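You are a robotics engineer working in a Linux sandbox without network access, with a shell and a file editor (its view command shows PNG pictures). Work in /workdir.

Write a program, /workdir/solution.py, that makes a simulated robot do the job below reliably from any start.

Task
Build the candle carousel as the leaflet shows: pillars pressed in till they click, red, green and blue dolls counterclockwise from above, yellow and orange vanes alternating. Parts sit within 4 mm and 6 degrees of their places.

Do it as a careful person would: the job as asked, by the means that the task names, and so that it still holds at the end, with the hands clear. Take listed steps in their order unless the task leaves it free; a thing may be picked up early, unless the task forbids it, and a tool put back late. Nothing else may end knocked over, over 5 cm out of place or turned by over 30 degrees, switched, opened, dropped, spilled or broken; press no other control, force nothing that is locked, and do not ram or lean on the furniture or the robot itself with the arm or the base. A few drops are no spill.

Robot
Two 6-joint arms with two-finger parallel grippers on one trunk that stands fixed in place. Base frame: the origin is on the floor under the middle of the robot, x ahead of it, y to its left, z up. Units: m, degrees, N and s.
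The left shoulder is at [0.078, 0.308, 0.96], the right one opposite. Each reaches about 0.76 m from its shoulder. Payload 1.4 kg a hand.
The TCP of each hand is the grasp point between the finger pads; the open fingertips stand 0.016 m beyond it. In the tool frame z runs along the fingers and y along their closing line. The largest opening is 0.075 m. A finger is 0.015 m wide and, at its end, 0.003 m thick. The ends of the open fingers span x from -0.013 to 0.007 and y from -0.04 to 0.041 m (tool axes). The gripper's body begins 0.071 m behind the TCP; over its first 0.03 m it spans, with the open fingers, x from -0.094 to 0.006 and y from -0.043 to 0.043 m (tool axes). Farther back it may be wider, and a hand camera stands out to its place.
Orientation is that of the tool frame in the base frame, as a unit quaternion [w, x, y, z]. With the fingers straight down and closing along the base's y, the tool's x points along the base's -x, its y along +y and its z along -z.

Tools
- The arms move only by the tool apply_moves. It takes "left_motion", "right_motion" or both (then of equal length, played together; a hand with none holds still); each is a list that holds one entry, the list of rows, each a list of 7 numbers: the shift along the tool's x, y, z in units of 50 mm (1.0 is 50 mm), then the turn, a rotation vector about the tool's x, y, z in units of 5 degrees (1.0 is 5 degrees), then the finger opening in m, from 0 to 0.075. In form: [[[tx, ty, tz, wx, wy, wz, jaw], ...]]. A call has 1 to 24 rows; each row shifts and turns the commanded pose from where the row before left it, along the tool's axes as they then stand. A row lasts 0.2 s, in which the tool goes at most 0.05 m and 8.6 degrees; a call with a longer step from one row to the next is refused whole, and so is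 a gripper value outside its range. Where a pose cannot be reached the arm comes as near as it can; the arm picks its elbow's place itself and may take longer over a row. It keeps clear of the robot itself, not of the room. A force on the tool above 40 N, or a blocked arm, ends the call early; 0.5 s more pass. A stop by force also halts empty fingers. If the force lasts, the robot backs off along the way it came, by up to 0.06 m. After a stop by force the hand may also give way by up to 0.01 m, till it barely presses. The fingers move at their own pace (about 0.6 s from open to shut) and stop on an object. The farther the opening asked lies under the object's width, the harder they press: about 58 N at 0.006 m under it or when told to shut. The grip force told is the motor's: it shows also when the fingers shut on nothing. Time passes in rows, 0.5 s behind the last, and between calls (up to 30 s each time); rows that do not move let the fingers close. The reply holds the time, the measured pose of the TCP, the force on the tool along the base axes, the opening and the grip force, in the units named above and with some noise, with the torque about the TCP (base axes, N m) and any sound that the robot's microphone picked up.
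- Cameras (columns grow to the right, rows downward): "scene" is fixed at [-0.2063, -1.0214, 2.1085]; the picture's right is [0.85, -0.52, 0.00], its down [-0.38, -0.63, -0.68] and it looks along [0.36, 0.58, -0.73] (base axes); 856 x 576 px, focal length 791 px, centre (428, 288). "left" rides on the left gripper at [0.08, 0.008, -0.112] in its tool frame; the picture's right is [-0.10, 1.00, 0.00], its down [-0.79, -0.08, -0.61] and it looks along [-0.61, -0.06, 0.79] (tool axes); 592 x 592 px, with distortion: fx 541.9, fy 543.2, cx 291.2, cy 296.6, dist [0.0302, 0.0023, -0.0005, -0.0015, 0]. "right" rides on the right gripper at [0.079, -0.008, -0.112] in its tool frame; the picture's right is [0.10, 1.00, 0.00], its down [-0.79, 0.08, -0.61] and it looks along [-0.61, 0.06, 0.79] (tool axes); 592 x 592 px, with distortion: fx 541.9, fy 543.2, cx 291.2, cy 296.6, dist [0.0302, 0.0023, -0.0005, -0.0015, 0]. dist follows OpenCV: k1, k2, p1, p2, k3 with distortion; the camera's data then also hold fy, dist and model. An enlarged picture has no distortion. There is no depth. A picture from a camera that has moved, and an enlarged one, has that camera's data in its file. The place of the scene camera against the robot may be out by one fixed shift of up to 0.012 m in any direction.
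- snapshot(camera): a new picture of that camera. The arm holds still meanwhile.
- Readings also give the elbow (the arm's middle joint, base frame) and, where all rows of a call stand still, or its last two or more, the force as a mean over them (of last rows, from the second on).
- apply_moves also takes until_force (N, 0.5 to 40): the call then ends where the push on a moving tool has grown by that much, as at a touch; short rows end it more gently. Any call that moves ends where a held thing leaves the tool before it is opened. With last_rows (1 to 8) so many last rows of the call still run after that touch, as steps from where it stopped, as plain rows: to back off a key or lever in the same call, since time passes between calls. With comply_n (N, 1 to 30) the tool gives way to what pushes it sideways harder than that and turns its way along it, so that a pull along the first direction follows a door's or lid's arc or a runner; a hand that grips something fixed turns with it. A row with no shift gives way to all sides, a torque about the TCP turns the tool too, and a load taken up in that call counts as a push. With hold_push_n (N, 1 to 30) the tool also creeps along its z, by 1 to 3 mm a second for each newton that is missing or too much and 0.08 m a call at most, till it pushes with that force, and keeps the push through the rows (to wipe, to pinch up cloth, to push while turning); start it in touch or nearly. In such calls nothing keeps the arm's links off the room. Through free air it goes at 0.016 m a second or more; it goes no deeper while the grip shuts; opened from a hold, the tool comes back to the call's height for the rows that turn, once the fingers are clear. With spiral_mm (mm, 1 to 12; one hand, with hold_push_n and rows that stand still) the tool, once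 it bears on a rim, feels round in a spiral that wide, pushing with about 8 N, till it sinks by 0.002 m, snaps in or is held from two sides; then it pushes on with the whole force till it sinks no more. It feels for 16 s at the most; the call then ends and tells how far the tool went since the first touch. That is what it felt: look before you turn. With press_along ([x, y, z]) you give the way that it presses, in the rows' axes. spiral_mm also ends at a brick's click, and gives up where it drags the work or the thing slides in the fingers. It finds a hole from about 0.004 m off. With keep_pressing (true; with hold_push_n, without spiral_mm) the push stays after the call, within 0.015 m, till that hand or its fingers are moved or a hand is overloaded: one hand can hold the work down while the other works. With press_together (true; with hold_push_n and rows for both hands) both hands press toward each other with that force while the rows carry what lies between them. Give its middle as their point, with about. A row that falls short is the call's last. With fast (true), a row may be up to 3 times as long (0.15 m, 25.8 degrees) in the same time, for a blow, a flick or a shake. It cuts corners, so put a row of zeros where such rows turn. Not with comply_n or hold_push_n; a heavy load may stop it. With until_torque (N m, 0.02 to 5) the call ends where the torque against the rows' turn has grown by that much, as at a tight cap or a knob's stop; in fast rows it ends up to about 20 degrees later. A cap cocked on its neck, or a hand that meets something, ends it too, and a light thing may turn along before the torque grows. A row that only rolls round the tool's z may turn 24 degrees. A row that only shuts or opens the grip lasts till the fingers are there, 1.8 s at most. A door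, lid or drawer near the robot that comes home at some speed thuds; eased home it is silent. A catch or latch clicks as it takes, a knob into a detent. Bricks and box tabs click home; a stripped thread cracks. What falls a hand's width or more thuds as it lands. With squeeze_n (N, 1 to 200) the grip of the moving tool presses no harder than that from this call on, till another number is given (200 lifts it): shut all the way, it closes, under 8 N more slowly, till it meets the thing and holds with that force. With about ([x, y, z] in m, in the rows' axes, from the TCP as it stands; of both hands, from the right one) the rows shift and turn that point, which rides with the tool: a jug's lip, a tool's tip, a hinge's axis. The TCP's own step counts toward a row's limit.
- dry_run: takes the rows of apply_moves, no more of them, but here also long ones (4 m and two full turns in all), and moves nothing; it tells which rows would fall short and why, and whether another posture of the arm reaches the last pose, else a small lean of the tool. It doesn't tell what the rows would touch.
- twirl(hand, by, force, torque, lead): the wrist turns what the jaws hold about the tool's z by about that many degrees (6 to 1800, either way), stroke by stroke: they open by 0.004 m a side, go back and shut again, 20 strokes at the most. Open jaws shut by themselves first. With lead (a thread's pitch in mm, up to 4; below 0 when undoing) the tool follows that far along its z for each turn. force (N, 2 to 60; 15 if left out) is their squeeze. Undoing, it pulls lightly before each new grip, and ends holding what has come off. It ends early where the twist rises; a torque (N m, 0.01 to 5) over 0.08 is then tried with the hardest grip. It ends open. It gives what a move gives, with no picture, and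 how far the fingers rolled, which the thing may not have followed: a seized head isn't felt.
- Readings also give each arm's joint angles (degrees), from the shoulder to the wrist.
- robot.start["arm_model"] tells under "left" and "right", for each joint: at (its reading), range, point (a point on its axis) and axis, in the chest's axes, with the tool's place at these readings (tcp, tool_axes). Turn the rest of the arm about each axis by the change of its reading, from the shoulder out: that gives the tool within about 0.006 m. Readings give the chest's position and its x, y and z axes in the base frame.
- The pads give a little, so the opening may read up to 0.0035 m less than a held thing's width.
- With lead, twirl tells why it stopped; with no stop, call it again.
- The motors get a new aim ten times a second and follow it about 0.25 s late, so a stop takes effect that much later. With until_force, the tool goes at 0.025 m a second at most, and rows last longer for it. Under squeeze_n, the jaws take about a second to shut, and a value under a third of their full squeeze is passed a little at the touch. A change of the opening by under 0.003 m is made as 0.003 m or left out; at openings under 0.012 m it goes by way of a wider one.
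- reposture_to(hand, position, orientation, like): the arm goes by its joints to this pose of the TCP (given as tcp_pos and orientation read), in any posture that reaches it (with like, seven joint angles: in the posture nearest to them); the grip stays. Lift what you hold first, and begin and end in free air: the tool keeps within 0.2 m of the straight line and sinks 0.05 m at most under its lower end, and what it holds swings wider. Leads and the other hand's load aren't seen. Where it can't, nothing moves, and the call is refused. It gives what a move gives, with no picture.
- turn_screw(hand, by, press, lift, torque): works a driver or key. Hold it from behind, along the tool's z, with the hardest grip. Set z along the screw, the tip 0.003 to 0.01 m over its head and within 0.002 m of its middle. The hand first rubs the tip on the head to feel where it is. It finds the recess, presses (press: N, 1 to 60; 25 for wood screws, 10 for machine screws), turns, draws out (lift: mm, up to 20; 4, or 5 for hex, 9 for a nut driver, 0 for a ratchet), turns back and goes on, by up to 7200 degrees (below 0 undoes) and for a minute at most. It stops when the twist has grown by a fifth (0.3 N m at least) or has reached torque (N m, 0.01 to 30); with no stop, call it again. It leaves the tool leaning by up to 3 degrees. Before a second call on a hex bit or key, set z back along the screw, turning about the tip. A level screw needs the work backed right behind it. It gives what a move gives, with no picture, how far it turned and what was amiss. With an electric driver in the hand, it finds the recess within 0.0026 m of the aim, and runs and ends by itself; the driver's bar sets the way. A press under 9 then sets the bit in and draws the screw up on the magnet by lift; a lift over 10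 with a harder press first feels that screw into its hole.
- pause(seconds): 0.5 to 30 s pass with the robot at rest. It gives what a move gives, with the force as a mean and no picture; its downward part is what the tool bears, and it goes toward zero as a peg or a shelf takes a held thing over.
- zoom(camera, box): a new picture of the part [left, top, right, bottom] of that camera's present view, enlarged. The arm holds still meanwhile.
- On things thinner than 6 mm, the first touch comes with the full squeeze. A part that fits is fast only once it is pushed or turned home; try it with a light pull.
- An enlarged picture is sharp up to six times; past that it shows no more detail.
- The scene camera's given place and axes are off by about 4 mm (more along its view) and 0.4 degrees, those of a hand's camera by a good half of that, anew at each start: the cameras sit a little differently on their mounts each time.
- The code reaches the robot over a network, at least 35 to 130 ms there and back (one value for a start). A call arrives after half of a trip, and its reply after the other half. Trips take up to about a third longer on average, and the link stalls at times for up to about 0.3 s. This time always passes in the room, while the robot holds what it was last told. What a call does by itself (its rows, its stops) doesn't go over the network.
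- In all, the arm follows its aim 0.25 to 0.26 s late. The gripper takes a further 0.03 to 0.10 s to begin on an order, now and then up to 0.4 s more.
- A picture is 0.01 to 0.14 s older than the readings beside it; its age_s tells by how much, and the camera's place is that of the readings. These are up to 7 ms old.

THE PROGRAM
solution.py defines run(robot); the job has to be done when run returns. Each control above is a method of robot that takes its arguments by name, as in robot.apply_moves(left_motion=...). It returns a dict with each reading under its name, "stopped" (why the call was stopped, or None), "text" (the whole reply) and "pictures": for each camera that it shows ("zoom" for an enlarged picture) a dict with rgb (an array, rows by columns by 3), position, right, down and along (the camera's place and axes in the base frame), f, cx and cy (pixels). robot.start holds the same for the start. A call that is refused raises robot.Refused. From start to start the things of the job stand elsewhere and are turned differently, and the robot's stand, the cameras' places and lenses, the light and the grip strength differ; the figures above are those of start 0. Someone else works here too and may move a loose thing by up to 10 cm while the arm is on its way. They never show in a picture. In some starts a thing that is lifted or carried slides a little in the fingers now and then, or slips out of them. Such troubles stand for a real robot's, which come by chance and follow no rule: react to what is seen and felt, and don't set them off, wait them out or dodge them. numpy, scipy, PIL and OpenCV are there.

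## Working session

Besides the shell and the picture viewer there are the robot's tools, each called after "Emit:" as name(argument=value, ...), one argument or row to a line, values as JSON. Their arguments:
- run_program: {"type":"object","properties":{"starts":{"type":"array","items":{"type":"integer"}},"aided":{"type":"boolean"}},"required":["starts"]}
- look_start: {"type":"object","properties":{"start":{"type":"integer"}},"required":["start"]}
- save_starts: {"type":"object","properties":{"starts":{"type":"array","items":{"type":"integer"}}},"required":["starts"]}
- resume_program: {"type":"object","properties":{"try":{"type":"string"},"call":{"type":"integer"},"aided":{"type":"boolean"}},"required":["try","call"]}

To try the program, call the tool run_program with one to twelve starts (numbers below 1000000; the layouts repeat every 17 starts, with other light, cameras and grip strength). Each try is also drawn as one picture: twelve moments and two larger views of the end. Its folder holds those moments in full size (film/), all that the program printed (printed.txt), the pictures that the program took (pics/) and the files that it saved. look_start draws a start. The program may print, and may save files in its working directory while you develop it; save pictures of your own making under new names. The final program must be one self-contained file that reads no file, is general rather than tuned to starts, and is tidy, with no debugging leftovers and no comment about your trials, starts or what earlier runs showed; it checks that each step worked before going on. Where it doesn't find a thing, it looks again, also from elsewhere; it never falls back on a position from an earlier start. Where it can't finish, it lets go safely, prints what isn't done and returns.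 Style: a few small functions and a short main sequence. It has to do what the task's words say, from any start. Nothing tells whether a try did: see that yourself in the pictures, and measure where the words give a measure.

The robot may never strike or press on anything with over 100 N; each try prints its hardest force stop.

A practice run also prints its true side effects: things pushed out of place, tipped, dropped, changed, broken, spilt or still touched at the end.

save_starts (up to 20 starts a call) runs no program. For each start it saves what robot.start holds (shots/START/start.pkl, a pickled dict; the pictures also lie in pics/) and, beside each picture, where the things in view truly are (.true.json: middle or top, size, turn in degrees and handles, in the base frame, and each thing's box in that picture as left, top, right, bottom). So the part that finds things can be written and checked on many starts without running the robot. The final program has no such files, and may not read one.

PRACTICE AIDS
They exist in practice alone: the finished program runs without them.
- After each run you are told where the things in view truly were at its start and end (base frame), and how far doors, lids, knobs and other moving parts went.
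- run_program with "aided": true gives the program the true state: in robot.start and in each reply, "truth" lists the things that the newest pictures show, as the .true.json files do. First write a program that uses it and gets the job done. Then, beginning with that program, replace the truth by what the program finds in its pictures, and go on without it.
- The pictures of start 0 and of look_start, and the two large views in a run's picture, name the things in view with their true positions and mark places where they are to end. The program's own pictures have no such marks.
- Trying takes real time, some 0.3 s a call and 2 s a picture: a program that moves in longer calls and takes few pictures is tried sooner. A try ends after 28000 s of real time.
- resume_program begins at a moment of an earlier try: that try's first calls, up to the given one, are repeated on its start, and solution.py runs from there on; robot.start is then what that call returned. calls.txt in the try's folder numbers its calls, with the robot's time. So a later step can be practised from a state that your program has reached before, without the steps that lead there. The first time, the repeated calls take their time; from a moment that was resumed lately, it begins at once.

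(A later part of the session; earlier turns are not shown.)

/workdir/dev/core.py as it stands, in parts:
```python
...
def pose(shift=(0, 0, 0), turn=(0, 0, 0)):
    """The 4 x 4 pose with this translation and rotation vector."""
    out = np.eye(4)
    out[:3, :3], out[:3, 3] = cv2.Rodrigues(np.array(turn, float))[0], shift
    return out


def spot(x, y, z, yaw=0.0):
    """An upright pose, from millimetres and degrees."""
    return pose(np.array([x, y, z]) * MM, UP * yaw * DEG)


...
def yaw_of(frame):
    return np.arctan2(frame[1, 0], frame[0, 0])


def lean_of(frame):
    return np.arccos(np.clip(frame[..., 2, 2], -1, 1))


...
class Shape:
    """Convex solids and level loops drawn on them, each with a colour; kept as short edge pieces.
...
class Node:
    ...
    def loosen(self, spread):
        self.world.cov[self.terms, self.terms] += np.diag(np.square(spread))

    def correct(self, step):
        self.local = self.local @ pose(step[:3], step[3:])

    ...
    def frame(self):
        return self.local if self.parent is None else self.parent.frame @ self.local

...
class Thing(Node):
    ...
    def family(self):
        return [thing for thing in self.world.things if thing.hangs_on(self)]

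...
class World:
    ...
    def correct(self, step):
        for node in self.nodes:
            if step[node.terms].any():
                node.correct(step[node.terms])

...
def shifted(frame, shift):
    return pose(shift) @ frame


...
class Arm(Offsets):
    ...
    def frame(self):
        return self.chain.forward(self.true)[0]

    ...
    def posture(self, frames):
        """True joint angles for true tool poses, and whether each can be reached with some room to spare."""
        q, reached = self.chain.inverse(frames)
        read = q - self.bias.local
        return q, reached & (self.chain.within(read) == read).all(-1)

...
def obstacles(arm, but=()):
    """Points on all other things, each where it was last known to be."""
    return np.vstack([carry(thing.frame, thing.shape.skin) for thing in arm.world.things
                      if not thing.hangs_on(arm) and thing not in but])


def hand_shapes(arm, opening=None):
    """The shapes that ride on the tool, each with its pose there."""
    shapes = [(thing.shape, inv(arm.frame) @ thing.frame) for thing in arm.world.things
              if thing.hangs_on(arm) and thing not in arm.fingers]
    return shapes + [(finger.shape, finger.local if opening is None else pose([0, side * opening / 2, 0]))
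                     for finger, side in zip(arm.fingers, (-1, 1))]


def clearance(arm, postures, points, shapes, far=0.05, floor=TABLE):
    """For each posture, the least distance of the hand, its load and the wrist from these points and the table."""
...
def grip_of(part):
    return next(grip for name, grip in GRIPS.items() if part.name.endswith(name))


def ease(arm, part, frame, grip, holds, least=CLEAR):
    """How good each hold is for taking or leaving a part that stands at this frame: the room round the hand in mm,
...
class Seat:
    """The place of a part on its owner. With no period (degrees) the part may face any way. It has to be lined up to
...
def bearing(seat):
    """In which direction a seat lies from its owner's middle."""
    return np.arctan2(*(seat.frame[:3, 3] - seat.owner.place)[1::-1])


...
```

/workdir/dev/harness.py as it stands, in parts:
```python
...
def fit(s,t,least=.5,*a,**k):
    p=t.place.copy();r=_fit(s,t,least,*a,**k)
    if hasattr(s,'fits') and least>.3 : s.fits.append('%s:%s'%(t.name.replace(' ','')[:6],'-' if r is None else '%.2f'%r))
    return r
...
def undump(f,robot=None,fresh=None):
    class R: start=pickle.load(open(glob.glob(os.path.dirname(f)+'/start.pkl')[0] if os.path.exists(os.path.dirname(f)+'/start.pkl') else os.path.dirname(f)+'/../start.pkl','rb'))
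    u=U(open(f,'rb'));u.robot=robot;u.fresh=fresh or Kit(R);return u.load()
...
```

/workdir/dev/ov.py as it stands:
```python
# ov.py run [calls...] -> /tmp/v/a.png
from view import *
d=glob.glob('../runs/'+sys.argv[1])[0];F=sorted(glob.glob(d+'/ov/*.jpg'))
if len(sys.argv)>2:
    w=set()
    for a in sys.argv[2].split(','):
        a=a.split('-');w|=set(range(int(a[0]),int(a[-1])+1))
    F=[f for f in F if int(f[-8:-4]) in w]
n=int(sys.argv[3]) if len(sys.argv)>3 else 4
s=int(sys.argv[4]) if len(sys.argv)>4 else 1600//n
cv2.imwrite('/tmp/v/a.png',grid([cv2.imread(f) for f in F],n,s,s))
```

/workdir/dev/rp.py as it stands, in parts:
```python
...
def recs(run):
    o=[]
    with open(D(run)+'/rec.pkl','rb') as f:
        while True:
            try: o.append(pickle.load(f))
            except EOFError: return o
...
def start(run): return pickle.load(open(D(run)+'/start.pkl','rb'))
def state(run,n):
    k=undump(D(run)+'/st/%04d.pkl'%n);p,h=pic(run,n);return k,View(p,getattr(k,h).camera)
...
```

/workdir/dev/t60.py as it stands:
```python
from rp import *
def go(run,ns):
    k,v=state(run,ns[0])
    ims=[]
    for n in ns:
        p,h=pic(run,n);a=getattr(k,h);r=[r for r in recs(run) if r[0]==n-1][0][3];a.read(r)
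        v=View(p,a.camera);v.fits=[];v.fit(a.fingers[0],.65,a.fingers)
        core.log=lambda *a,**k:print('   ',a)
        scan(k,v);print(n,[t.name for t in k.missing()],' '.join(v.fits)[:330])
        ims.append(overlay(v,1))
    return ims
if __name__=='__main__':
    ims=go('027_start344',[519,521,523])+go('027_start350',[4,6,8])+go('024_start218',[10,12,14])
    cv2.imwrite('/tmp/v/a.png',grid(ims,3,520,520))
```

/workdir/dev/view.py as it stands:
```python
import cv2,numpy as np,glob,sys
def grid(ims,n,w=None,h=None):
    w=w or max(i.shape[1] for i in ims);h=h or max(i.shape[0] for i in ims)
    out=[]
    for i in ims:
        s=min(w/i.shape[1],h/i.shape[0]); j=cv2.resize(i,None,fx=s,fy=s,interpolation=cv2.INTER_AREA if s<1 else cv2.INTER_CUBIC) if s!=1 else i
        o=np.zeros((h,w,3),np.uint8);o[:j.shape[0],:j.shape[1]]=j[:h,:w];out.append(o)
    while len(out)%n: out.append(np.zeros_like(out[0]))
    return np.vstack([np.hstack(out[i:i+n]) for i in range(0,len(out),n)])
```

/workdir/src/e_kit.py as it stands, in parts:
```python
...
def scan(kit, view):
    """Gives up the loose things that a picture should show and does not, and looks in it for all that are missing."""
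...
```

View /tmp/v/a.png

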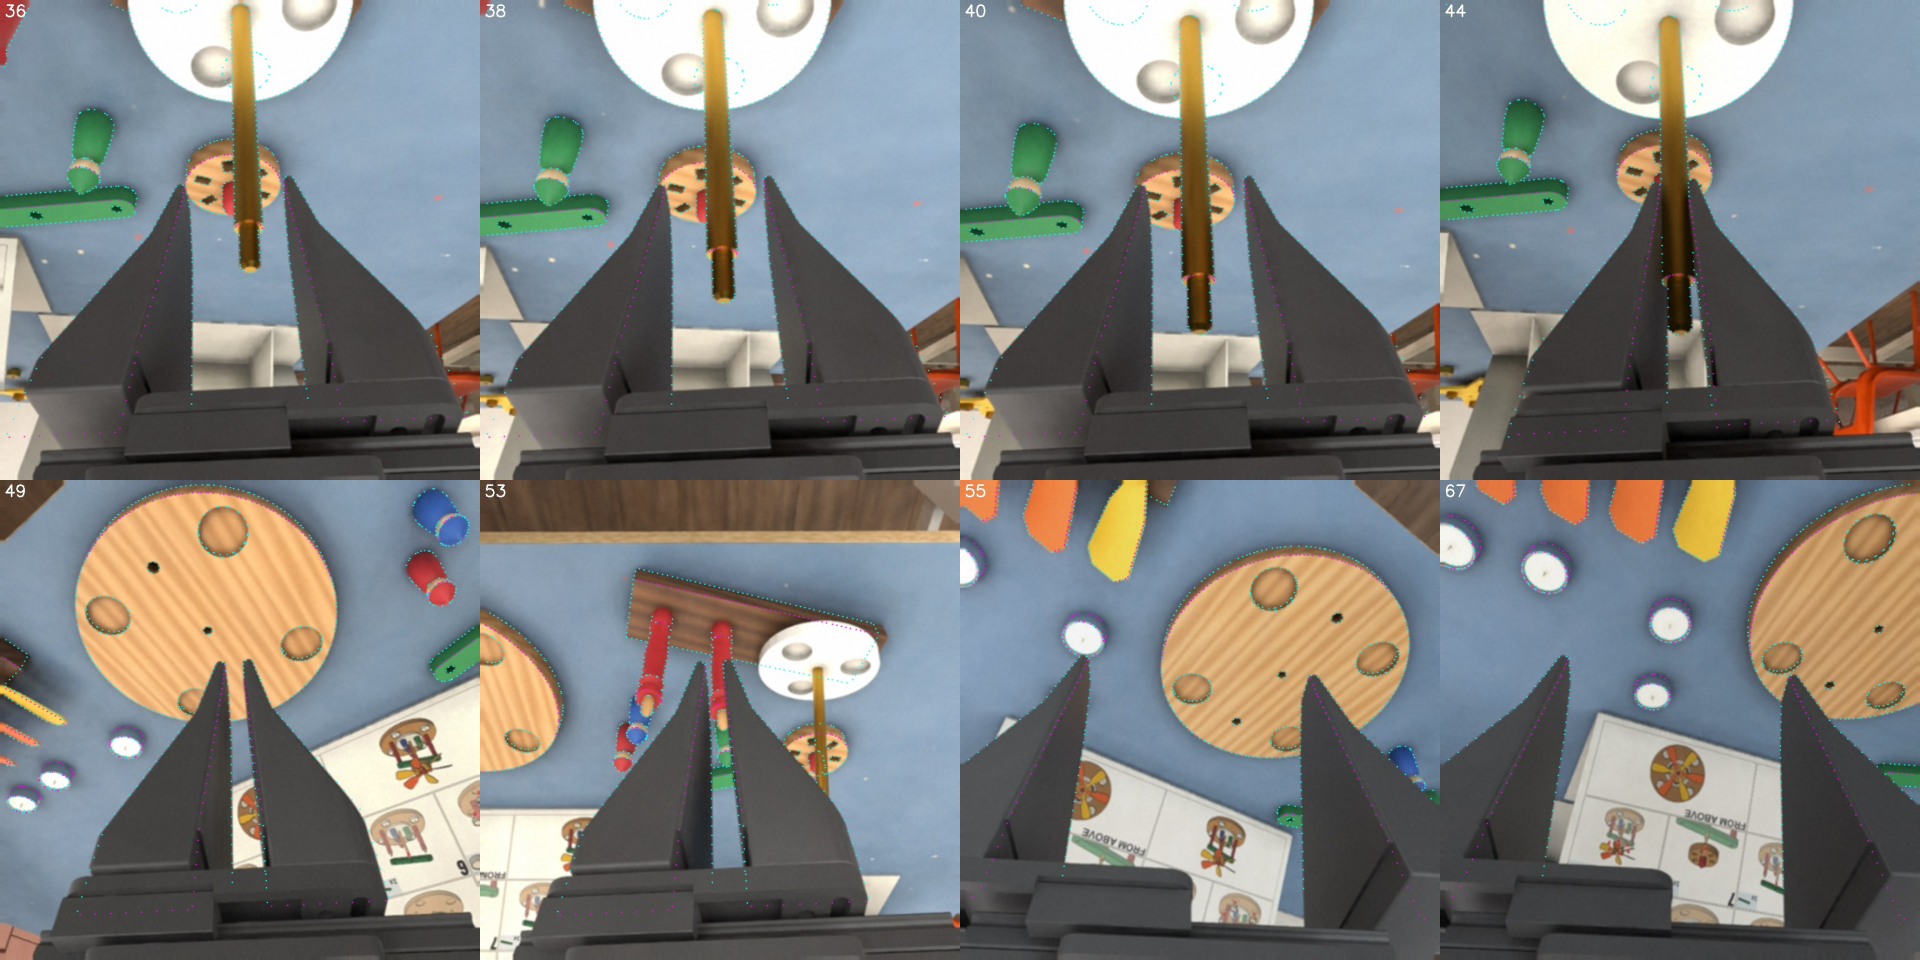

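```bash
cd /workdir/dev; grep -v " J " ../runs/028_start512/log.txt | awk '$1>=1005 && $1<=1052' | cut -c1-220; ls ../runs/028_start512/ov | awk -F. '$1>=1010 && $1<=1062' | tr '\n' ' '; python3 ov.py 028_start512 1016-1062 5 380
```

```text
1005 1562.1      hover [-0.1 -0.1  7.8] crooked 0.2 turns [0.0, 0.87, 0.0, -0.1, -0.17, 0.0] [0.4 0.6]
1005 1562.1     fits bridge:0.72 yellow:0.82 orange:0.78 hub:0.73 orange:0.78
1007 1565.4     fits yellow:0.74 holder:0.70 hub:0.78 orange:0.84
1008 1565.4      hover [0.4 0.4 7.7] crooked 0.3 turns [0.0, 0.84, 0.0, -0.03, 0.04, 0.0] [0.1 0.1]
1008 1565.4    fits bridge:0.70 yellow:0.82 orange:0.79 hub:0.73 orange:0.77
1009 1569.0     dipped [ 0.8  0.5 -1.9]
1010 1569.0    fits yellow:0.83 holder:0.68 orange:0.74 hub:0.79 orange:0.88
1011 1569.0     seen [0.3 0.1 0.8] [ 0.6 -2.1  0.2]
1011 1569.0 drag right hub
1011 1569.0    fits bridge:0.74 yellow:0.84 yellow:0.86 orange:0.75 hub:0.71 orange:0.82
1013 1576.2 leave right orange vane
1013 1576.2  let_go right
1016 1580.7    fits yellow:0.78 orange:0.74 hub:0.78 orange:0.71
1017 1580.7     sits [0.6 0.2 0.8] [-0.5  2.5  0.3]
1017 1580.7   fits bridge:0.67 orange:0.75 yellow:0.80 hub:0.72 orange:0.73
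1018 1582.8 CHECKPOINT 18 real 3434 cpu 275 pics 524
1018 1582.8   plan (np.int64(1), np.int64(0), np.int64(0), np.int64(6)) 1.5724141990206553
1018 1582.8 pick right yellow vane
1018 1582.8  reach right yellow vane
1018 1582.8   travel right
1021 1589.4     fits rack:0.77 yellow:0.78
1023 1592.4      miss [  0.1  -2.3 -25.1] [-0.3  0.1  0.1] z 21.9
1023 1592.4     fits rack:0.74 yellow:0.74
1025 1594.9      miss [ -1.1  -0.1 -12.4] [ 0.2 -0.3  0.1] z 11.4
1025 1594.9     fits rack:0.74 yellow:0.72
1027 1597.5      miss [-2.3 -0.5 -1.2] [-0.2 -0.3  0.1] z 2.2
1027 1597.5     fits rack:0.74 yellow:0.75
1030 1602.6      miss [-0.  -0.1  0. ] [-0.2 -0.  -0. ] z -0.0
1030 1602.6  grab right yellow vane
1030 1602.6     fits rack:0.75 yellow:0.71
1031 1605.1      gap 12.2
1035 1614.6 put_in right yellow vane
1035 1614.6  FAILED the seat of the yellow vane is out of reach
1035 1614.6 TROUBLE Failed the seat of the yellow vane is out of reach
1035 1614.6 recover
1035 1614.6  travel right
1035 1614.6     fits rack:0.72 yellow:0.80 rack:0.73 rack:0.73 rack:0.73
1036 1619.3 put_in right yellow vane
1036 1619.3  FAILED the seat of the yellow vane is out of reach
1036 1619.3 TROUBLE Failed the seat of the yellow vane is out of reach
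1036 1619.3 recover
1036 1619.3  travel right
1037 1621.3 put_in right yellow vane
1037 1621.3  FAILED the seat of the yellow vane is out of reach
1037 1621.3 TROUBLE Failed the seat of the yellow vane is out of reach
1037 1621.3 recover
1037 1621.3  travel right
1038 1623.0  travel right
1039 1626.8  put_back right
1040 1630.5   let_go right
1042 1634.9  travel right
1044 1641.3   plan (np.int64(1), np.int64(0), np.int64(0), np.int64(7)) 0.634138548795122
1044 1641.3 pick right yellow vane
1044 1641.3  reach right yellow vane
1044 1641.3   travel right
1046 1646.3     fits rack:0.80 yellow:0.24 yellow:0.24 yellow:0.22 yellow:0.56
1048 1650.5   FAILED the yellow vane is not where it should be
1048 1650.5  FAILED the yellow vane is not where it should be
1048 1650.5 TROUBLE Failed the yellow vane is not where it should be
1048 1650.5 recover
1048 1650.5  travel right
1048 1650.5     fits rack:0.83 yellow:0.20 yellow:0.20 yellow:0.29 yellow:0.46 rack:0.84 rack:0.84 rack:0.84
1050 1657.3  survey
1050 1657.3   travel left
1052 1661.1   travel left
1052 1661.1      fits finger:0.77 base:0.69 hub:0.75 bridge:0.62 yellow:0.87 orange:0.76 yellow:0.79 tealig:0.60 pillar:0.68 tealig:0.63 tealig:0.71 pillar:0.78 base:0.72
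1010.jpg 1011.jpg 1016.jpg 1017.jpg 1021.jpg 1023.jpg 1025.jpg 1027.jpg 1030.jpg 1035.jpg 1046.jpg 1048.jpg 1052.jpg 1054.jpg 1056.jpg 1058.jpg 1060.jpg 1062.jpg 
```

View /tmp/v/a.png

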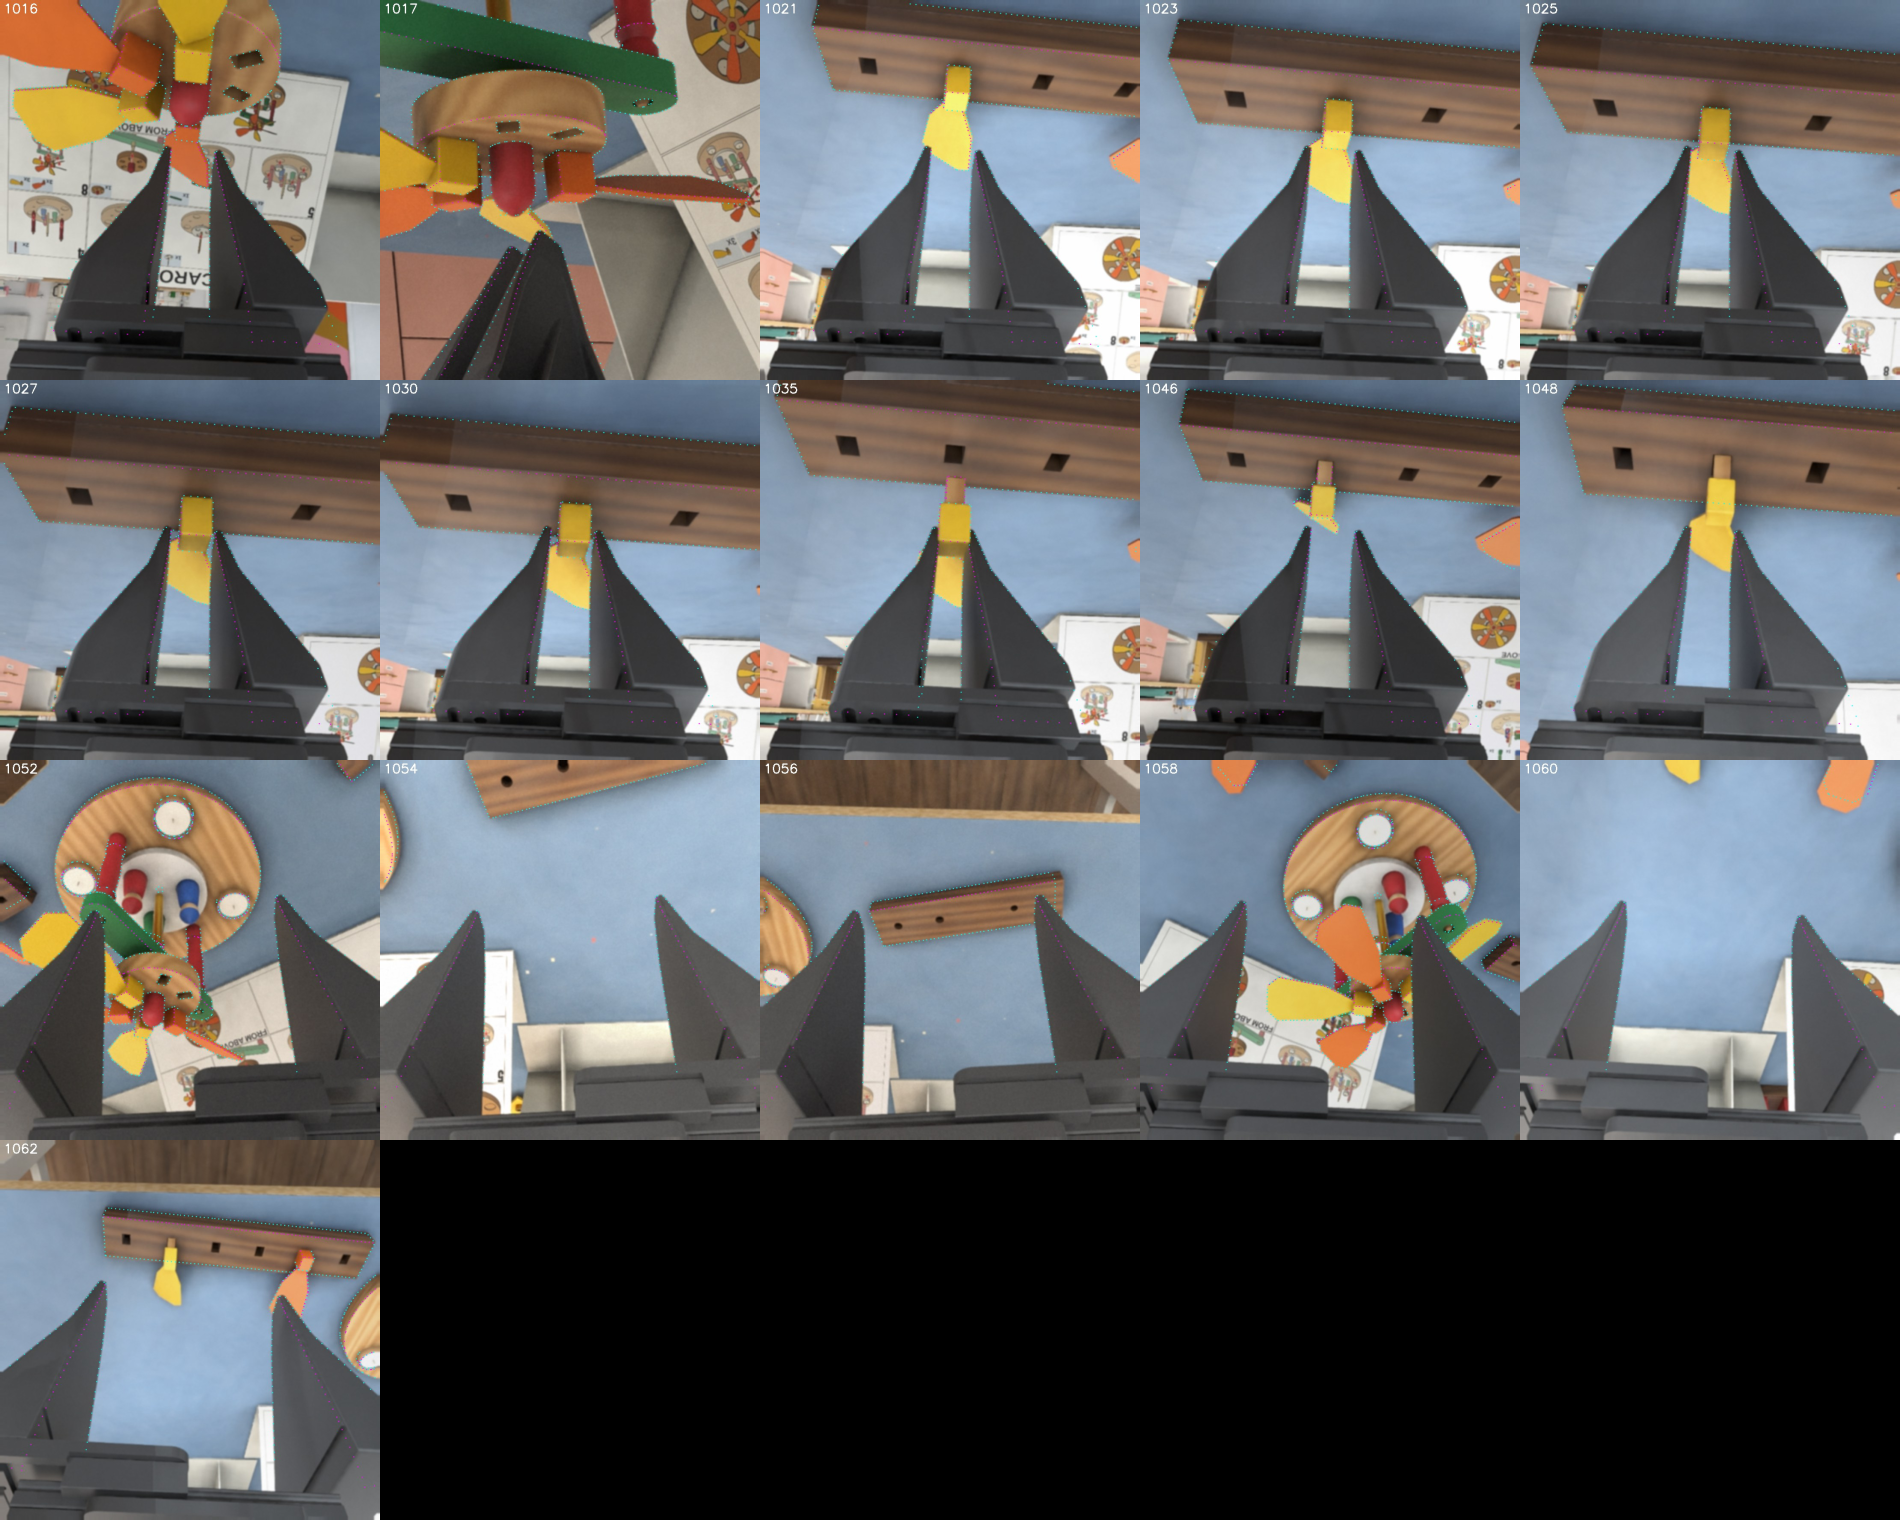

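```bash
cd /workdir/dev; cat > t70.py <<'E'
from rp import *
def show(run,n,number):
    k,v=state(run,n);arm=k.right;part=arm.held
    seat=Seat(k.hub, spot(0, 0, 0, 60 * number) @ spot(SLOT_SPAN, 0, HUB_TOP), 360, 0.25)
    print('base',k.base.place*1e3,'hub',k.hub.place*1e3,'bearing',bearing(seat)/DEG,'bias',arm.bias.local/DEG)
    grip=grip_of(k.vanes[0])
    if part:
        holds=seat.turns@inv(part.local);t=seat.frame@holds
        print('tilt',180-lean_of(t[0])/DEG)
        for f in (t[0],shifted(t[0],UP*(grip.depth+HOVER)),t[0]@BACK):
            q,ok=arm.posture(f);print(ok,(q-arm.bias.local)/DEG, clearance(arm,q[None],obstacles(arm,[part]+arm.other.parts),[s for s in hand_shapes(arm,grip.opening) if s[0] is not part.shape])*1e3)
        print(ease(arm,part,seat.frame,grip,holds,BRUSHING-MM))
    print(arm.chain.limits/DEG)
    for b in range(0,100,10):
        f=k.hub.frame@pose(turn=UP*(b*DEG-bearing(seat)))@seat.local
        print(b,ease(arm,part or k.vanes[0],f,grip,grip.holds[0],CLEAR))
    for v in k.vanes:
        if v.parent is k.rack: print('rack',ease(arm,v,v.frame,grip,grip.holds[0]),v.place*1e3,yaw_of(v.frame)/DEG)
show('028_start512',1035,4)
show('028_start512',1021,4)
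E
python3 t70.py; grep -n "out of reach" ../runs/02[678]*/log.txt | grep -v FAILED | cut -c1-150; grep -h "plan" ../runs/028*/log.txt | awk '{print $NF}' | sort -n | head -40 | tr '\n' ' '
```

```text
base [480.   16.7 739.9] hub [480.2  16.7 904.2] bearing 63.54953253636912 bias [-0.5  0.3 -0.   2.5  2.1  0.3]
tilt 32.016429288663886
True [ 36.1  48.1  46.6  53.8  73.2 -24.6] [3.2]
False [ 36.1  52.   31.8  64.6  73.2 -24.6] [15.9]
True [ 34.7  43.   46.6  59.1  72.6 -25.8] [14.4]
[-1.]
[[-148.  -88.   30.  -88.    2. -118.]
 [ 173.  118.  175.   88.  178.  118.]]
0 [-1. -1. -1. -1. -1. -1. -1. -1. -1. -1. -1. -1.]
10 [-1. -1. -1. -1. -1. -1. -1. -1. -1. -1. -1. -1.]
20 [-1. -1. -1. -1. -1. -1. -1. -1. -1. -1. -1. -1.]
30 [-1. -1. -1. -1. -1. -1. -1. -1. -1. -1. -1. -1.]
40 [-1. -1. -1. -1. -1. -1. -1. -1. -1. -1. -1. -1.]
50 [-1. -1. -1. -1. -1. -1. -1. -1. -1. -1. -1. -1.]
60 [-1.  -1.  -1.  -1.  -1.  -1.   0.6  0.9 -1.  -1.  -1.  -1. ]
70 [-1.  -1.  -1.  -1.  -1.  -1.  -1.   1.9  2.2  1.7  1.1  1. ]
80 [-1.  -1.  -1.  -1.  -1.  -1.  -1.   2.2  3.   3.2  2.5  2.1]
90 [-1.  -1.  -1.  -1.  -1.  -1.  -1.  -1.   2.2  2.8  3.   2.8]
rack [11.1 11.  10.9 10.7 10.5 10.2 10.   9.7  9.4  9.1  8.7  8.4] [ 369.  -188.8  763.2] -5.378206809815101
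base [480.   16.8 739.9] hub [480.2  16.8 904.2] bearing 63.56107419886953 bias [-0.5  0.3  0.   2.4  2.1  0.3]
[[-148.  -88.   30.  -88.    2. -118.]
 [ 173.  118.  175.   88.  178.  118.]]
0 [-1. -1. -1. -1. -1. -1. -1. -1. -1. -1. -1. -1.]
10 [-1. -1. -1. -1. -1. -1. -1. -1. -1. -1. -1. -1.]
20 [-1. -1. -1. -1. -1. -1. -1. -1. -1. -1. -1. -1.]
30 [-1. -1. -1. -1. -1. -1. -1. -1. -1. -1. -1. -1.]
40 [-1. -1. -1. -1. -1. -1. -1. -1. -1. -1. -1. -1.]
50 [-1. -1. -1. -1. -1. -1. -1. -1. -1. -1. -1. -1.]
60 [-1.  -1.  -1.  -1.  -1.  -1.   0.6  0.9 -1.  -1.  -1.  -1. ]
70 [-1.  -1.  -1.  -1.  -1.  -1.  -1.   1.9  2.2  1.7  1.1  1. ]
80 [-1.  -1.  -1.  -1.  -1.  -1.  -1.   2.2  3.   3.2  2.5  2.1]
90 [-1.  -1.  -1.  -1.  -1.  -1.  -1.  -1.   2.2  2.8  3.   2.8]
rack [11.1 11.  10.9 10.7 10.5 10.3 10.   9.7  9.4  9.1  8.7  8.4] [ 370.6 -190.8  763.2] -5.598226320418316
rack [11.5 11.4 11.3 11.2 11.  10.8 10.6 10.4 10.2  9.9  9.6 -1. ] [ 356.2 -340.4  763.9] -5.502574145548206
../runs/028_start511/log.txt:1233: 795 1247.0 TROUBLE Failed the seat of the orange vane is out of reach
../runs/028_start511/log.txt:1240: 796 1251.8 TROUBLE Failed the seat of the orange vane is out of reach
../runs/028_start511/log.txt:1246: 797 1253.5 TROUBLE Failed the seat of the orange vane is out of reach
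../runs/028_start512/log.txt:1577:1035 1614.6 TROUBLE Failed the seat of the yellow vane is out of reach
../runs/028_start512/log.txt:1584:1036 1619.3 TROUBLE Failed the seat of the yellow vane is out of reach
../runs/028_start512/log.txt:1590:1037 1621.3 TROUBLE Failed the seat of the yellow vane is out of reach
../runs/028_start519/log.txt:1226: 794 1198.2    STOPPED out of reach
-1.0 -1.0 -1.0 -1.0 -1.0 -1.0 -1.0 -1.0 -0.2 0.6125367722804561 0.634138548795122 0.8962750952118596 1.0411296701194215 1.3986359577789456 1.457647215204108 1.5724141990206553 2.134051257686573 2.1600630135503125 2.566074332144249 2.5838677834406982 2.6467520805136333 2.7901552327782326 2.7919565103136805 2.792383243949525 2.8148887088002006 3.01245850737448 3.0161454761963036 3.0298275738756675 3.031507787903834 3.040214107383912 3.0444553038836744 3.049123627904179 3.0696059257886725 3.0796521547825626 3.0831667994480045 3.087066655038028 3.122421852202059 3.135707657196181 3.1397808123834623 3.155178333995806 
```

```bash
cd /workdir/dev; cat > t71.py <<'E'
from rp import *
def show(run,n,number,dx=0):
    k,v=state(run,n);arm=k.right
    k.base.local=shifted(k.base.local,[dx,0,0])
    seat=Seat(k.hub, spot(0, 0, 0, 60 * number) @ spot(SLOT_SPAN, 0, HUB_TOP), 360, 0.25)
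    print('base',k.base.place*1e3,'bearing',bearing(seat)/DEG,'bias',arm.bias.local/DEG)
    grip=grip_of(k.vanes[0]);part=[v for v in k.vanes if v.parent is k.rack][0]
    for b in range(10,110,10):
        k.hub.correct(np.r_[np.zeros(5),b*DEG-bearing(seat)])
        f=seat.frame
        q=arm.posture(shifted(f@grip.holds[0],UP*.032))[0]-arm.bias.local
        print(b,ease(arm,part,f,grip,grip.holds[0],CLEAR),'elbow',(q[:,2]/DEG).round())
    for t,h in zip(TILTS,grip.holds[0]):
        q=arm.posture(f@h)[0]
        print(round(t/DEG),clearance(arm,q[None],obstacles(arm,[part]+arm.other.parts),hand_shapes(arm,grip.opening))*1e3,end=' ')
    print()
show('028_start512',1021,4)
show('028_start512',1021,4,-.01)
E
python3 t71.py; python3 brief.py 028_start511 700 | cut -c1-400; python3 - <<'E'
from rp import *
for d in sorted(glob.glob('/workdir/runs/028*')):
    k=undump(d+'/end.pkl');print(d[-3:],k.base.place*1e3,k.right.bias.local/DEG)
E
```

```text
base [480.   16.8 739.9] bearing 63.56107419886953 bias [-0.5  0.3  0.   2.4  2.1  0.3]
10 [-1.  -1.  -1.  -1.  -1.  -1.  -1.   1.3  1.2 -1.  -1.  -1. ] elbow [30. 30. 30. 30. 30. 30. 32. 47. 58. 67. 74. 81.]
20 [-1.  -1.  -1.  -1.  -1.  -1.   1.   1.5  1.3 -1.  -1.  -1. ] elbow [30. 30. 30. 30. 30. 30. 37. 51. 62. 70. 78. 84.]
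30 [-1.  -1.  -1.  -1.  -1.  -1.   1.2  1.6  1.3 -1.  -1.  -1. ] elbow [30. 30. 30. 30. 30. 30. 39. 53. 63. 72. 80. 86.]
40 [-1.  -1.  -1.  -1.  -1.  -1.   1.2  1.7  1.3 -1.  -1.  -1. ] elbow [30. 30. 30. 30. 30. 30. 40. 53. 64. 72. 80. 87.]
50 [-1.  -1.  -1.  -1.  -1.  -1.   1.1  1.6  1.3 -1.  -1.  -1. ] elbow [30. 30. 30. 30. 30. 30. 38. 52. 62. 71. 79. 85.]
60 [-1.  -1.  -1.  -1.  -1.  -1.   0.9  1.4  1.3 -1.  -1.  -1. ] elbow [30. 30. 30. 30. 30. 30. 34. 49. 60. 68. 76. 83.]
70 [-1.  -1.  -1.  -1.  -1.  -1.  -1.   1.1  1.1 -1.  -1.  -1. ] elbow [30. 30. 30. 30. 30. 30. 30. 44. 55. 64. 71. 78.]
80 [-1.  -1.  -1.  -1.  -1.  -1.  -1.   0.7  0.8 -1.  -1.  -1. ] elbow [30. 30. 30. 30. 30. 30. 30. 35. 48. 57. 64. 71.]
90 [-1.  -1.  -1.  -1.  -1.  -1.  -1.  -1.   0.5 -1.  -1.  -1. ] elbow [30. 30. 30. 30. 30. 30. 30. 30. 35. 46. 54. 61.]
100 [-1. -1. -1. -1. -1. -1. -1. -1. -1. -1. -1. -1.] elbow [30. 30. 30. 30. 30. 30. 30. 30. 30. 30. 36. 44.]
8 [-32.6] 12 [-34.1] 16 [-34.] 20 [-34.4] 24 [-28.7] 28 [-25.9] 32 [-14.5] 36 [-7.7] 40 [2.] 44 [1.4] 48 [0.6] 52 [0.4] 
base [470.   16.8 739.9] bearing 63.56107419886953 bias [-0.5  0.3  0.   2.4  2.1  0.3]
10 [-1.  -1.  -1.  -1.  -1.  -1.   1.2  1.5  1.3 -1.  -1.  -1. ] elbow [30. 30. 30. 30. 30. 30. 39. 52. 62. 70. 77. 83.]
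20 [-1.  -1.  -1.  -1.  -1.  -1.   1.4  1.7  1.3 -1.  -1.  -1. ] elbow [30. 30. 30. 30. 30. 30. 43. 56. 65. 73. 80. 87.]
30 [-1.  -1.  -1.  -1.  -1.  -1.   1.6  1.8  1.3 -1.  -1.  -1. ] elbow [30. 30. 30. 30. 30. 30. 45. 57. 67. 75. 82. 89.]
40 [-1.  -1.  -1.  -1.  -1.  -1.   1.6  1.9  1.3 -1.  -1.  -1. ] elbow [30. 30. 30. 30. 30. 30. 46. 58. 67. 75. 83. 89.]
50 [-1.  -1.  -1.  -1.  -1.  -1.   1.5  1.8  1.3 -1.  -1.  -1. ] elbow [30. 30. 30. 30. 30. 30. 45. 57. 66. 74. 82. 88.]
60 [-1.  -1.  -1.  -1.  -1.  -1.   1.3  1.6  1.3 -1.  -1.  -1. ] elbow [30. 30. 30. 30. 30. 30. 42. 54. 64. 72. 79. 86.]
70 [-1.  -1.  -1.  -1.  -1.  -1.   1.   1.4  1.2 -1.  -1.  -1. ] elbow [30. 30. 30. 30. 30. 30. 37. 50. 59. 68. 75. 81.]
80 [-1. -1. -1. -1. -1. -1. -1.  1.  1. -1. -1. -1.] elbow [30. 30. 30. 30. 30. 30. 30. 43. 53. 61. 68. 75.]
90 [-1.  -1.  -1.  -1.  -1.  -1.  -1.  -1.   0.7 -1.  -1.  -1. ] elbow [30. 30. 30. 30. 30. 30. 30. 31. 43. 52. 59. 65.]
100 [-1. -1. -1. -1. -1. -1. -1. -1. -1. -1. -1. -1.] elbow [30. 30. 30. 30. 30. 30. 30. 30. 30. 36. 44. 51.]
8 [-32.] 12 [-34.3] 16 [-34.3] 20 [-29.5] 24 [-23.2] 28 [-13.3] 32 [-7.5] 36 [2.7] 40 [2.] 44 [1.4] 48 [0.6] 52 [0.4] 
== 028_start511
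 ck16@726 32s: h5 [0.6 0.3 2.] [0.4 0.4 0.8] sits [0.5 0.3 0.8] [-1.8 2.7 0.1]
 ck17@778 80s: r yellow vane gap 12.2 h6 [0.4 0.2 5.] [0.2 0.4 0.8] sits [1.2 0.2 0.7] [-1.9 2.6 0.2]
 ck18@846 124s: r orange vane gap 12.2 @795 TROUBLE Failed the seat of the orange vane is out of reach @796 TROUBLE Failed the seat of the orange vane is out of reach @797 TROUBLE Failed the seat of the orange vane is out of reach r orange vane gap 12.2 h5 [0.7 0.2 7.1] [0.6 0.3 0.4] sits [1.1 0.2 0.8] [-1.8 2.5 0.1]
 ck19@909 91s: r yellow vane gap 12.2 h12 [0.9 -0.2 7.3] [0.5 0.2 0.8] sits [0.6 0.3 0.9] [-2.1 2.5 -0.]
 ck20@949 62s: r orange vane gap 12.2 h5 [0.2 0.2 6.1] [0.5 0.2 0.5] sits [1.2 0.1 0.3] [-0.1 2.9 0.3]
 ck21@952 8s: 
510 [473.4  31.2 740. ] [-0.1 -0.3 -0.2  0.2 -1.7 -3. ]
511 [482.1  35.4 739.8] [-1.7  0.3  0.   1.6 -0.7  5.2]
512 [478.4  17.6 739.9] [-0.   0.3 -0.3  2.7  2.   0.7]
513 [470.7  18.3 739.9] [-0.3 -0.1 -0.   0.7  1.8 -0.7]
514 [472.9  23.  739.9] [-0.9 -0.2  0.1 -1.8  0.8  1.1]
518 [482.   20.5 739.9] [ 1.7  0.  -1.  -2.   0.3 -0. ]
519 [481.2  14.7 739.9] [-0.2  0.   0.  -0.6  1.7 -1.2]
522 [477.1  22.5 739.9] [-0.8 -0.2 -0.1  1.2  1.3  2.6]
524 [478.   22.5 739.8] [-1.9  0.3  0.2  3.  -1.7  1.9]
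525 [477.   22.1 739.9] [-0.5  0.1 -0.4 -1.   0.5  3.7]
526 [481.4  35.8 739.9] [ 2.7 -0.7  0.6 -2.8  3.2  1.6]
541 [478.1  30.  739.8] [-1.9  0.5 -0.   2.9 -1.9  1.9]
```

```bash
cd /workdir/dev; grep -l "left the tool" ../runs/*/log.txt; python3 - <<'E'
from rp import *
import re
for run in ['028_start510']+[d.split('/')[-1] for d in glob.glob('/workdir/runs/*start216')]:
    R=recs(run)
    for i,(n,name,k,r) in enumerate(R):
        if r.get('stopped') and 'left the tool' in r['stopped']:
            print(run)
            for n,name,k,r in R[i-6:i+2]:
                h='left' if 'left_motion' in k else 'right'
                if name=='apply_moves': print(n,h,len(k[h+'_motion'][0]),r['time'],r[h+'_tcp_pos'],r[h+'_finger_gap'],r[h+'_grip_force'],r['stopped'],[l for l in r['text'].split('\n') if 'sound' in l.lower()])
print(np.array(start('028_start510')['arm_model']['left']['range']))
E
grep -h "true\|truly\|side eff" ../runs/028_start510/printed.txt | head; cat slides.py | head -30
```

```text
../runs/019_start0/log.txt
../runs/019_start13/log.txt
../runs/023_start103/log.txt
../runs/024_start216/log.txt
../runs/028_start510/log.txt
028_start510
41 left 4 82.2 [0.4114, 0.4174, 0.8867] 0.0094 38.7 None []
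42 left 9 84.6 [0.4087, 0.4161, 0.9011] 0.0094 38.6 None []
43 left 7 86.5 [0.4087, 0.4154, 0.9166] 0.0094 38.4 None []
45 right 19 91.5 [0.2942, -0.2683, 1.0198] 0.0749 0.1 None []
46 left 24 95.0 [0.4204, 0.4192, 0.9943] 0.0 44.0 stopped in row 6 (left hand): the held thing left the tool; the commanded pose is now the measured one []
47 left 4 96.8 [0.4205, 0.419, 0.9946] 0.0061 0.1 None []
024_start216
528 left 7 866.6 [0.561, 0.257, 0.7655] 0.0498 0.1 None []
530 left 8 869.2 [0.5621, 0.2645, 0.7545] 0.0498 0.1 None []
532 left 4 871.8 [0.563, 0.2639, 0.7552] 0.0252 37.1 None []
533 left 19 876.2 [0.5615, 0.2642, 0.7937] 0.0252 37.2 None []
534 left 8 878.7 [0.5632, 0.2638, 0.8073] 0.0 17.6 stopped in row 6 (left hand): the held thing left the tool; the commanded pose is now the measured one []
535 left 4 880.1 [0.5614, 0.2635, 0.8059] 0.0061 0.1 None []
[[-148.  173.]
 [ -88.  118.]
 [   0.    0.]
 [   2.  175.]
 [ -88.   88.]
 [   2.  178.]
 [-118.  118.]]
from rp import *
for d in sorted(glob.glob('../runs/'+sys.argv[1]+'*')):
    run=os.path.basename(d)
    class R: start=globals()['start'](run)
    fresh=Kit(R);last={};o=[]
    for f in sorted(glob.glob(d+'/st/*.pkl')):
        k=undump(f,fresh=fresh)
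        for a in k.arms:
            if a.held:
                key=(a.side,k.world.things.index(a.held))
                if key in last and last[key][1]>int(f[-8:-4])-8:
                    e=inv(last[key][0])@a.held.local;t,r=np.linalg.norm(e[:3,3])*1e3,np.linalg.norm(rotvec(e[:3,:3])[:2])/DEG
                    if t>2.2 or r>2.5: o.append('@%s %s %.1fmm %.1fdeg'%(f[-8:-4],a.held.name,t,r))
                last[key]=a.held.local,int(f[-8:-4])
    print(run,*o[:12],sep='; ')
```

```bash
cd /workdir/dev; for r in 019_start0 019_start13 023_start103; do echo $r; grep -v " J " ../runs/$r/log.txt | grep -B7 -m1 "left the tool" | cut -c1-170; done; python3 slides.py 028 | cut -c1-400; python3 slides.py 027 | cut -c1-400
```

```text
019_start0
 833 1213.2  FAILED the tea light is not where it should be
 833 1213.2 TROUBLE the tea light is not where it should be
 833 1213.2 recover
 833 1213.2    fits tealig:0.41 tealig:0.41 tealig:0.33 tealig:0.34
 834 1215.0  travel right
 835 1219.7 put_in right tea light
 835 1219.7  travel right
 836 1223.2   STOPPED stopped in row 8 (right hand): the held thing left the tool; the commanded pose is now the measured one
019_start13
 230  365.6      miss [ -2.5  -3.  -12.9] [ 0.4 -0.2 -0. ] z 11.5
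 230  365.6     fits turnta:0.59 holder:0.80 reddol:0.85 base:0.83
 232  368.2      miss [-0.4  0.6 -0.3] [-0.1  0.  -0.1] z 0.5
 232  368.2  grab right base
 232  368.2     fits holder:0.77 base:0.81
 234  370.6      gap 8.1
 234  370.6  drag right base
 235  376.7   STOPPED stopped in row 24 (right hand): the held thing left the tool; the commanded pose is now the measured one
023_start103
 779 1178.0      miss [-0.1 -0.   1.2] [0.4 0.2 0.4] z -1.0
 779 1178.0  grab right yellow vane
 779 1178.0     fits rack:0.82 yellow:0.70
 780 1180.3      gap 11.9
 783 1184.7 put_in right yellow vane
 783 1184.7  travel right
 783 1184.7     fits rack:0.20 yellow:0.75
 784 1190.0   STOPPED stopped in row 17 (right hand): the held thing left the tool; the commanded pose is now the measured one
028_start510
028_start511; @0434 tea light 0.8mm 2.8deg
028_start512
028_start513; @0818 yellow vane 1.5mm 3.7deg
028_start514
028_start518
028_start519; @0556 tea light 2.6mm 0.9deg; @1027 orange vane 2.7mm 1.0deg
028_start522
028_start524
028_start525
028_start526
028_start541
027_start344
027_start345
027_start346
027_start347; @0049 turntable 10.4mm 3.4deg
027_start348
027_start350
027_start351; @0311 tea light 2.4mm 1.2deg; @0345 tea light 1.3mm 2.8deg; @0811 yellow vane 1.5mm 3.6deg
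027_start353; @0240 pillar 2.3mm 1.7deg; @0766 yellow vane 1.6mm 4.0deg
```

```bash
cd /workdir/dev; cp -r ../src src_028; cat > t72.py <<'E'
from rp import *
for run,n in (('028_start512',1056),('028_start512',1082),('028_start510',53),('028_start510',65),('028_start513',8),('028_start511',8),('028_start514',8)):
    try: k,v=state(run,n)
    except Exception as e: print(run,n,'x');continue
    o=[]
    for a,b in ((-50,180),(-55,180),(-60,180),(-65,180),(-60,175),(-60,185),(-60,190)):
        k,v=state(run,n);k.holder.shape=Shape([(box((a,b),(-30,30),(0,HOLDER_TOP)),'any')])
        if not k.holder.found:
            scan(k,v)
        k.holder.loosen(3*k.holder.drift)
        fam=[m for m in k.holder.family() if m.found]
        v.fit(k.holder,.3,fam);o.append('%d..%d %.2f'%(a,b,v.fit(k.holder,9) or 0))
    print(run,n,o)
E
python3 t72.py; python3 t60.py | cut -c1-420
```

```text
028_start512 1056 ['-50..180 0.81', '-55..180 0.83', '-60..180 0.89', '-65..180 0.82', '-60..175 0.83', '-60..185 0.82', '-60..190 0.80']
028_start512 1082 ['-50..180 0.82', '-55..180 0.82', '-60..180 0.90', '-65..180 0.83', '-60..175 0.83', '-60..185 0.82', '-60..190 0.81']
028_start510 53 ['-50..180 0.66', '-55..180 0.67', '-60..180 0.69', '-65..180 0.65', '-60..175 0.60', '-60..185 0.61', '-60..190 0.60']
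028_start510 65 ['-50..180 0.77', '-55..180 0.77', '-60..180 0.77', '-65..180 0.77', '-60..175 0.61', '-60..185 0.66', '-60..190 0.63']
028_start513 8 ['-50..180 0.84', '-55..180 0.82', '-60..180 0.88', '-65..180 0.77', '-60..175 0.77', '-60..185 0.79', '-60..190 0.77']
028_start511 8 ['-50..180 0.86', '-55..180 0.84', '-60..180 0.89', '-65..180 0.76', '-60..175 0.76', '-60..185 0.76', '-60..190 0.73']
028_start514 8 ['-50..180 0.86', '-55..180 0.84', '-60..180 0.89', '-65..180 0.77', '-60..175 0.76', '-60..185 0.75', '-60..190 0.74']Traceback (most recent call last):
  File "/workdir/dev/t60.py", line 13, in <module>
    ims=go('027_start344',[519,521,523])+go('027_start350',[4,6,8])+go('024_start218',[10,12,14])
        ~~^^^^^^^^^^^^^^^^^^^^^^^^^^^^^^
  File "/workdir/dev/t60.py", line 9, in go
    scan(k,v);print(n,[t.name for t in k.missing()],' '.join(v.fits)[:330])
    ~~~~^^^^^
  File "/workdir/dev/core.py", line 1019, in scan
    seek(view, thing)
    ~~~~^^^^^^^^^^^^^
  File "/workdir/dev/core.py", line 969, in seek
    for frame, slip in guesses(view, thing, near):
                       ~~~~~~~^^^^^^^^^^^^^^^^^^^
  File "/workdir/dev/core.py", line 953, in guesses
    places = [place for place in candidates(view, thing)
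                                 ~~~~~~~~~~^^^^^^^^^^^^^
  File "/workdir/dev/core.py", line 945, in candidates
    places, eye = view.blobs(*thing.patch), view.camera.place
                  ~~~~~~~~~~^^^^^^^^^^^^^^
TypeError: View.blobs() takes 4 positional arguments but 5 were given
```

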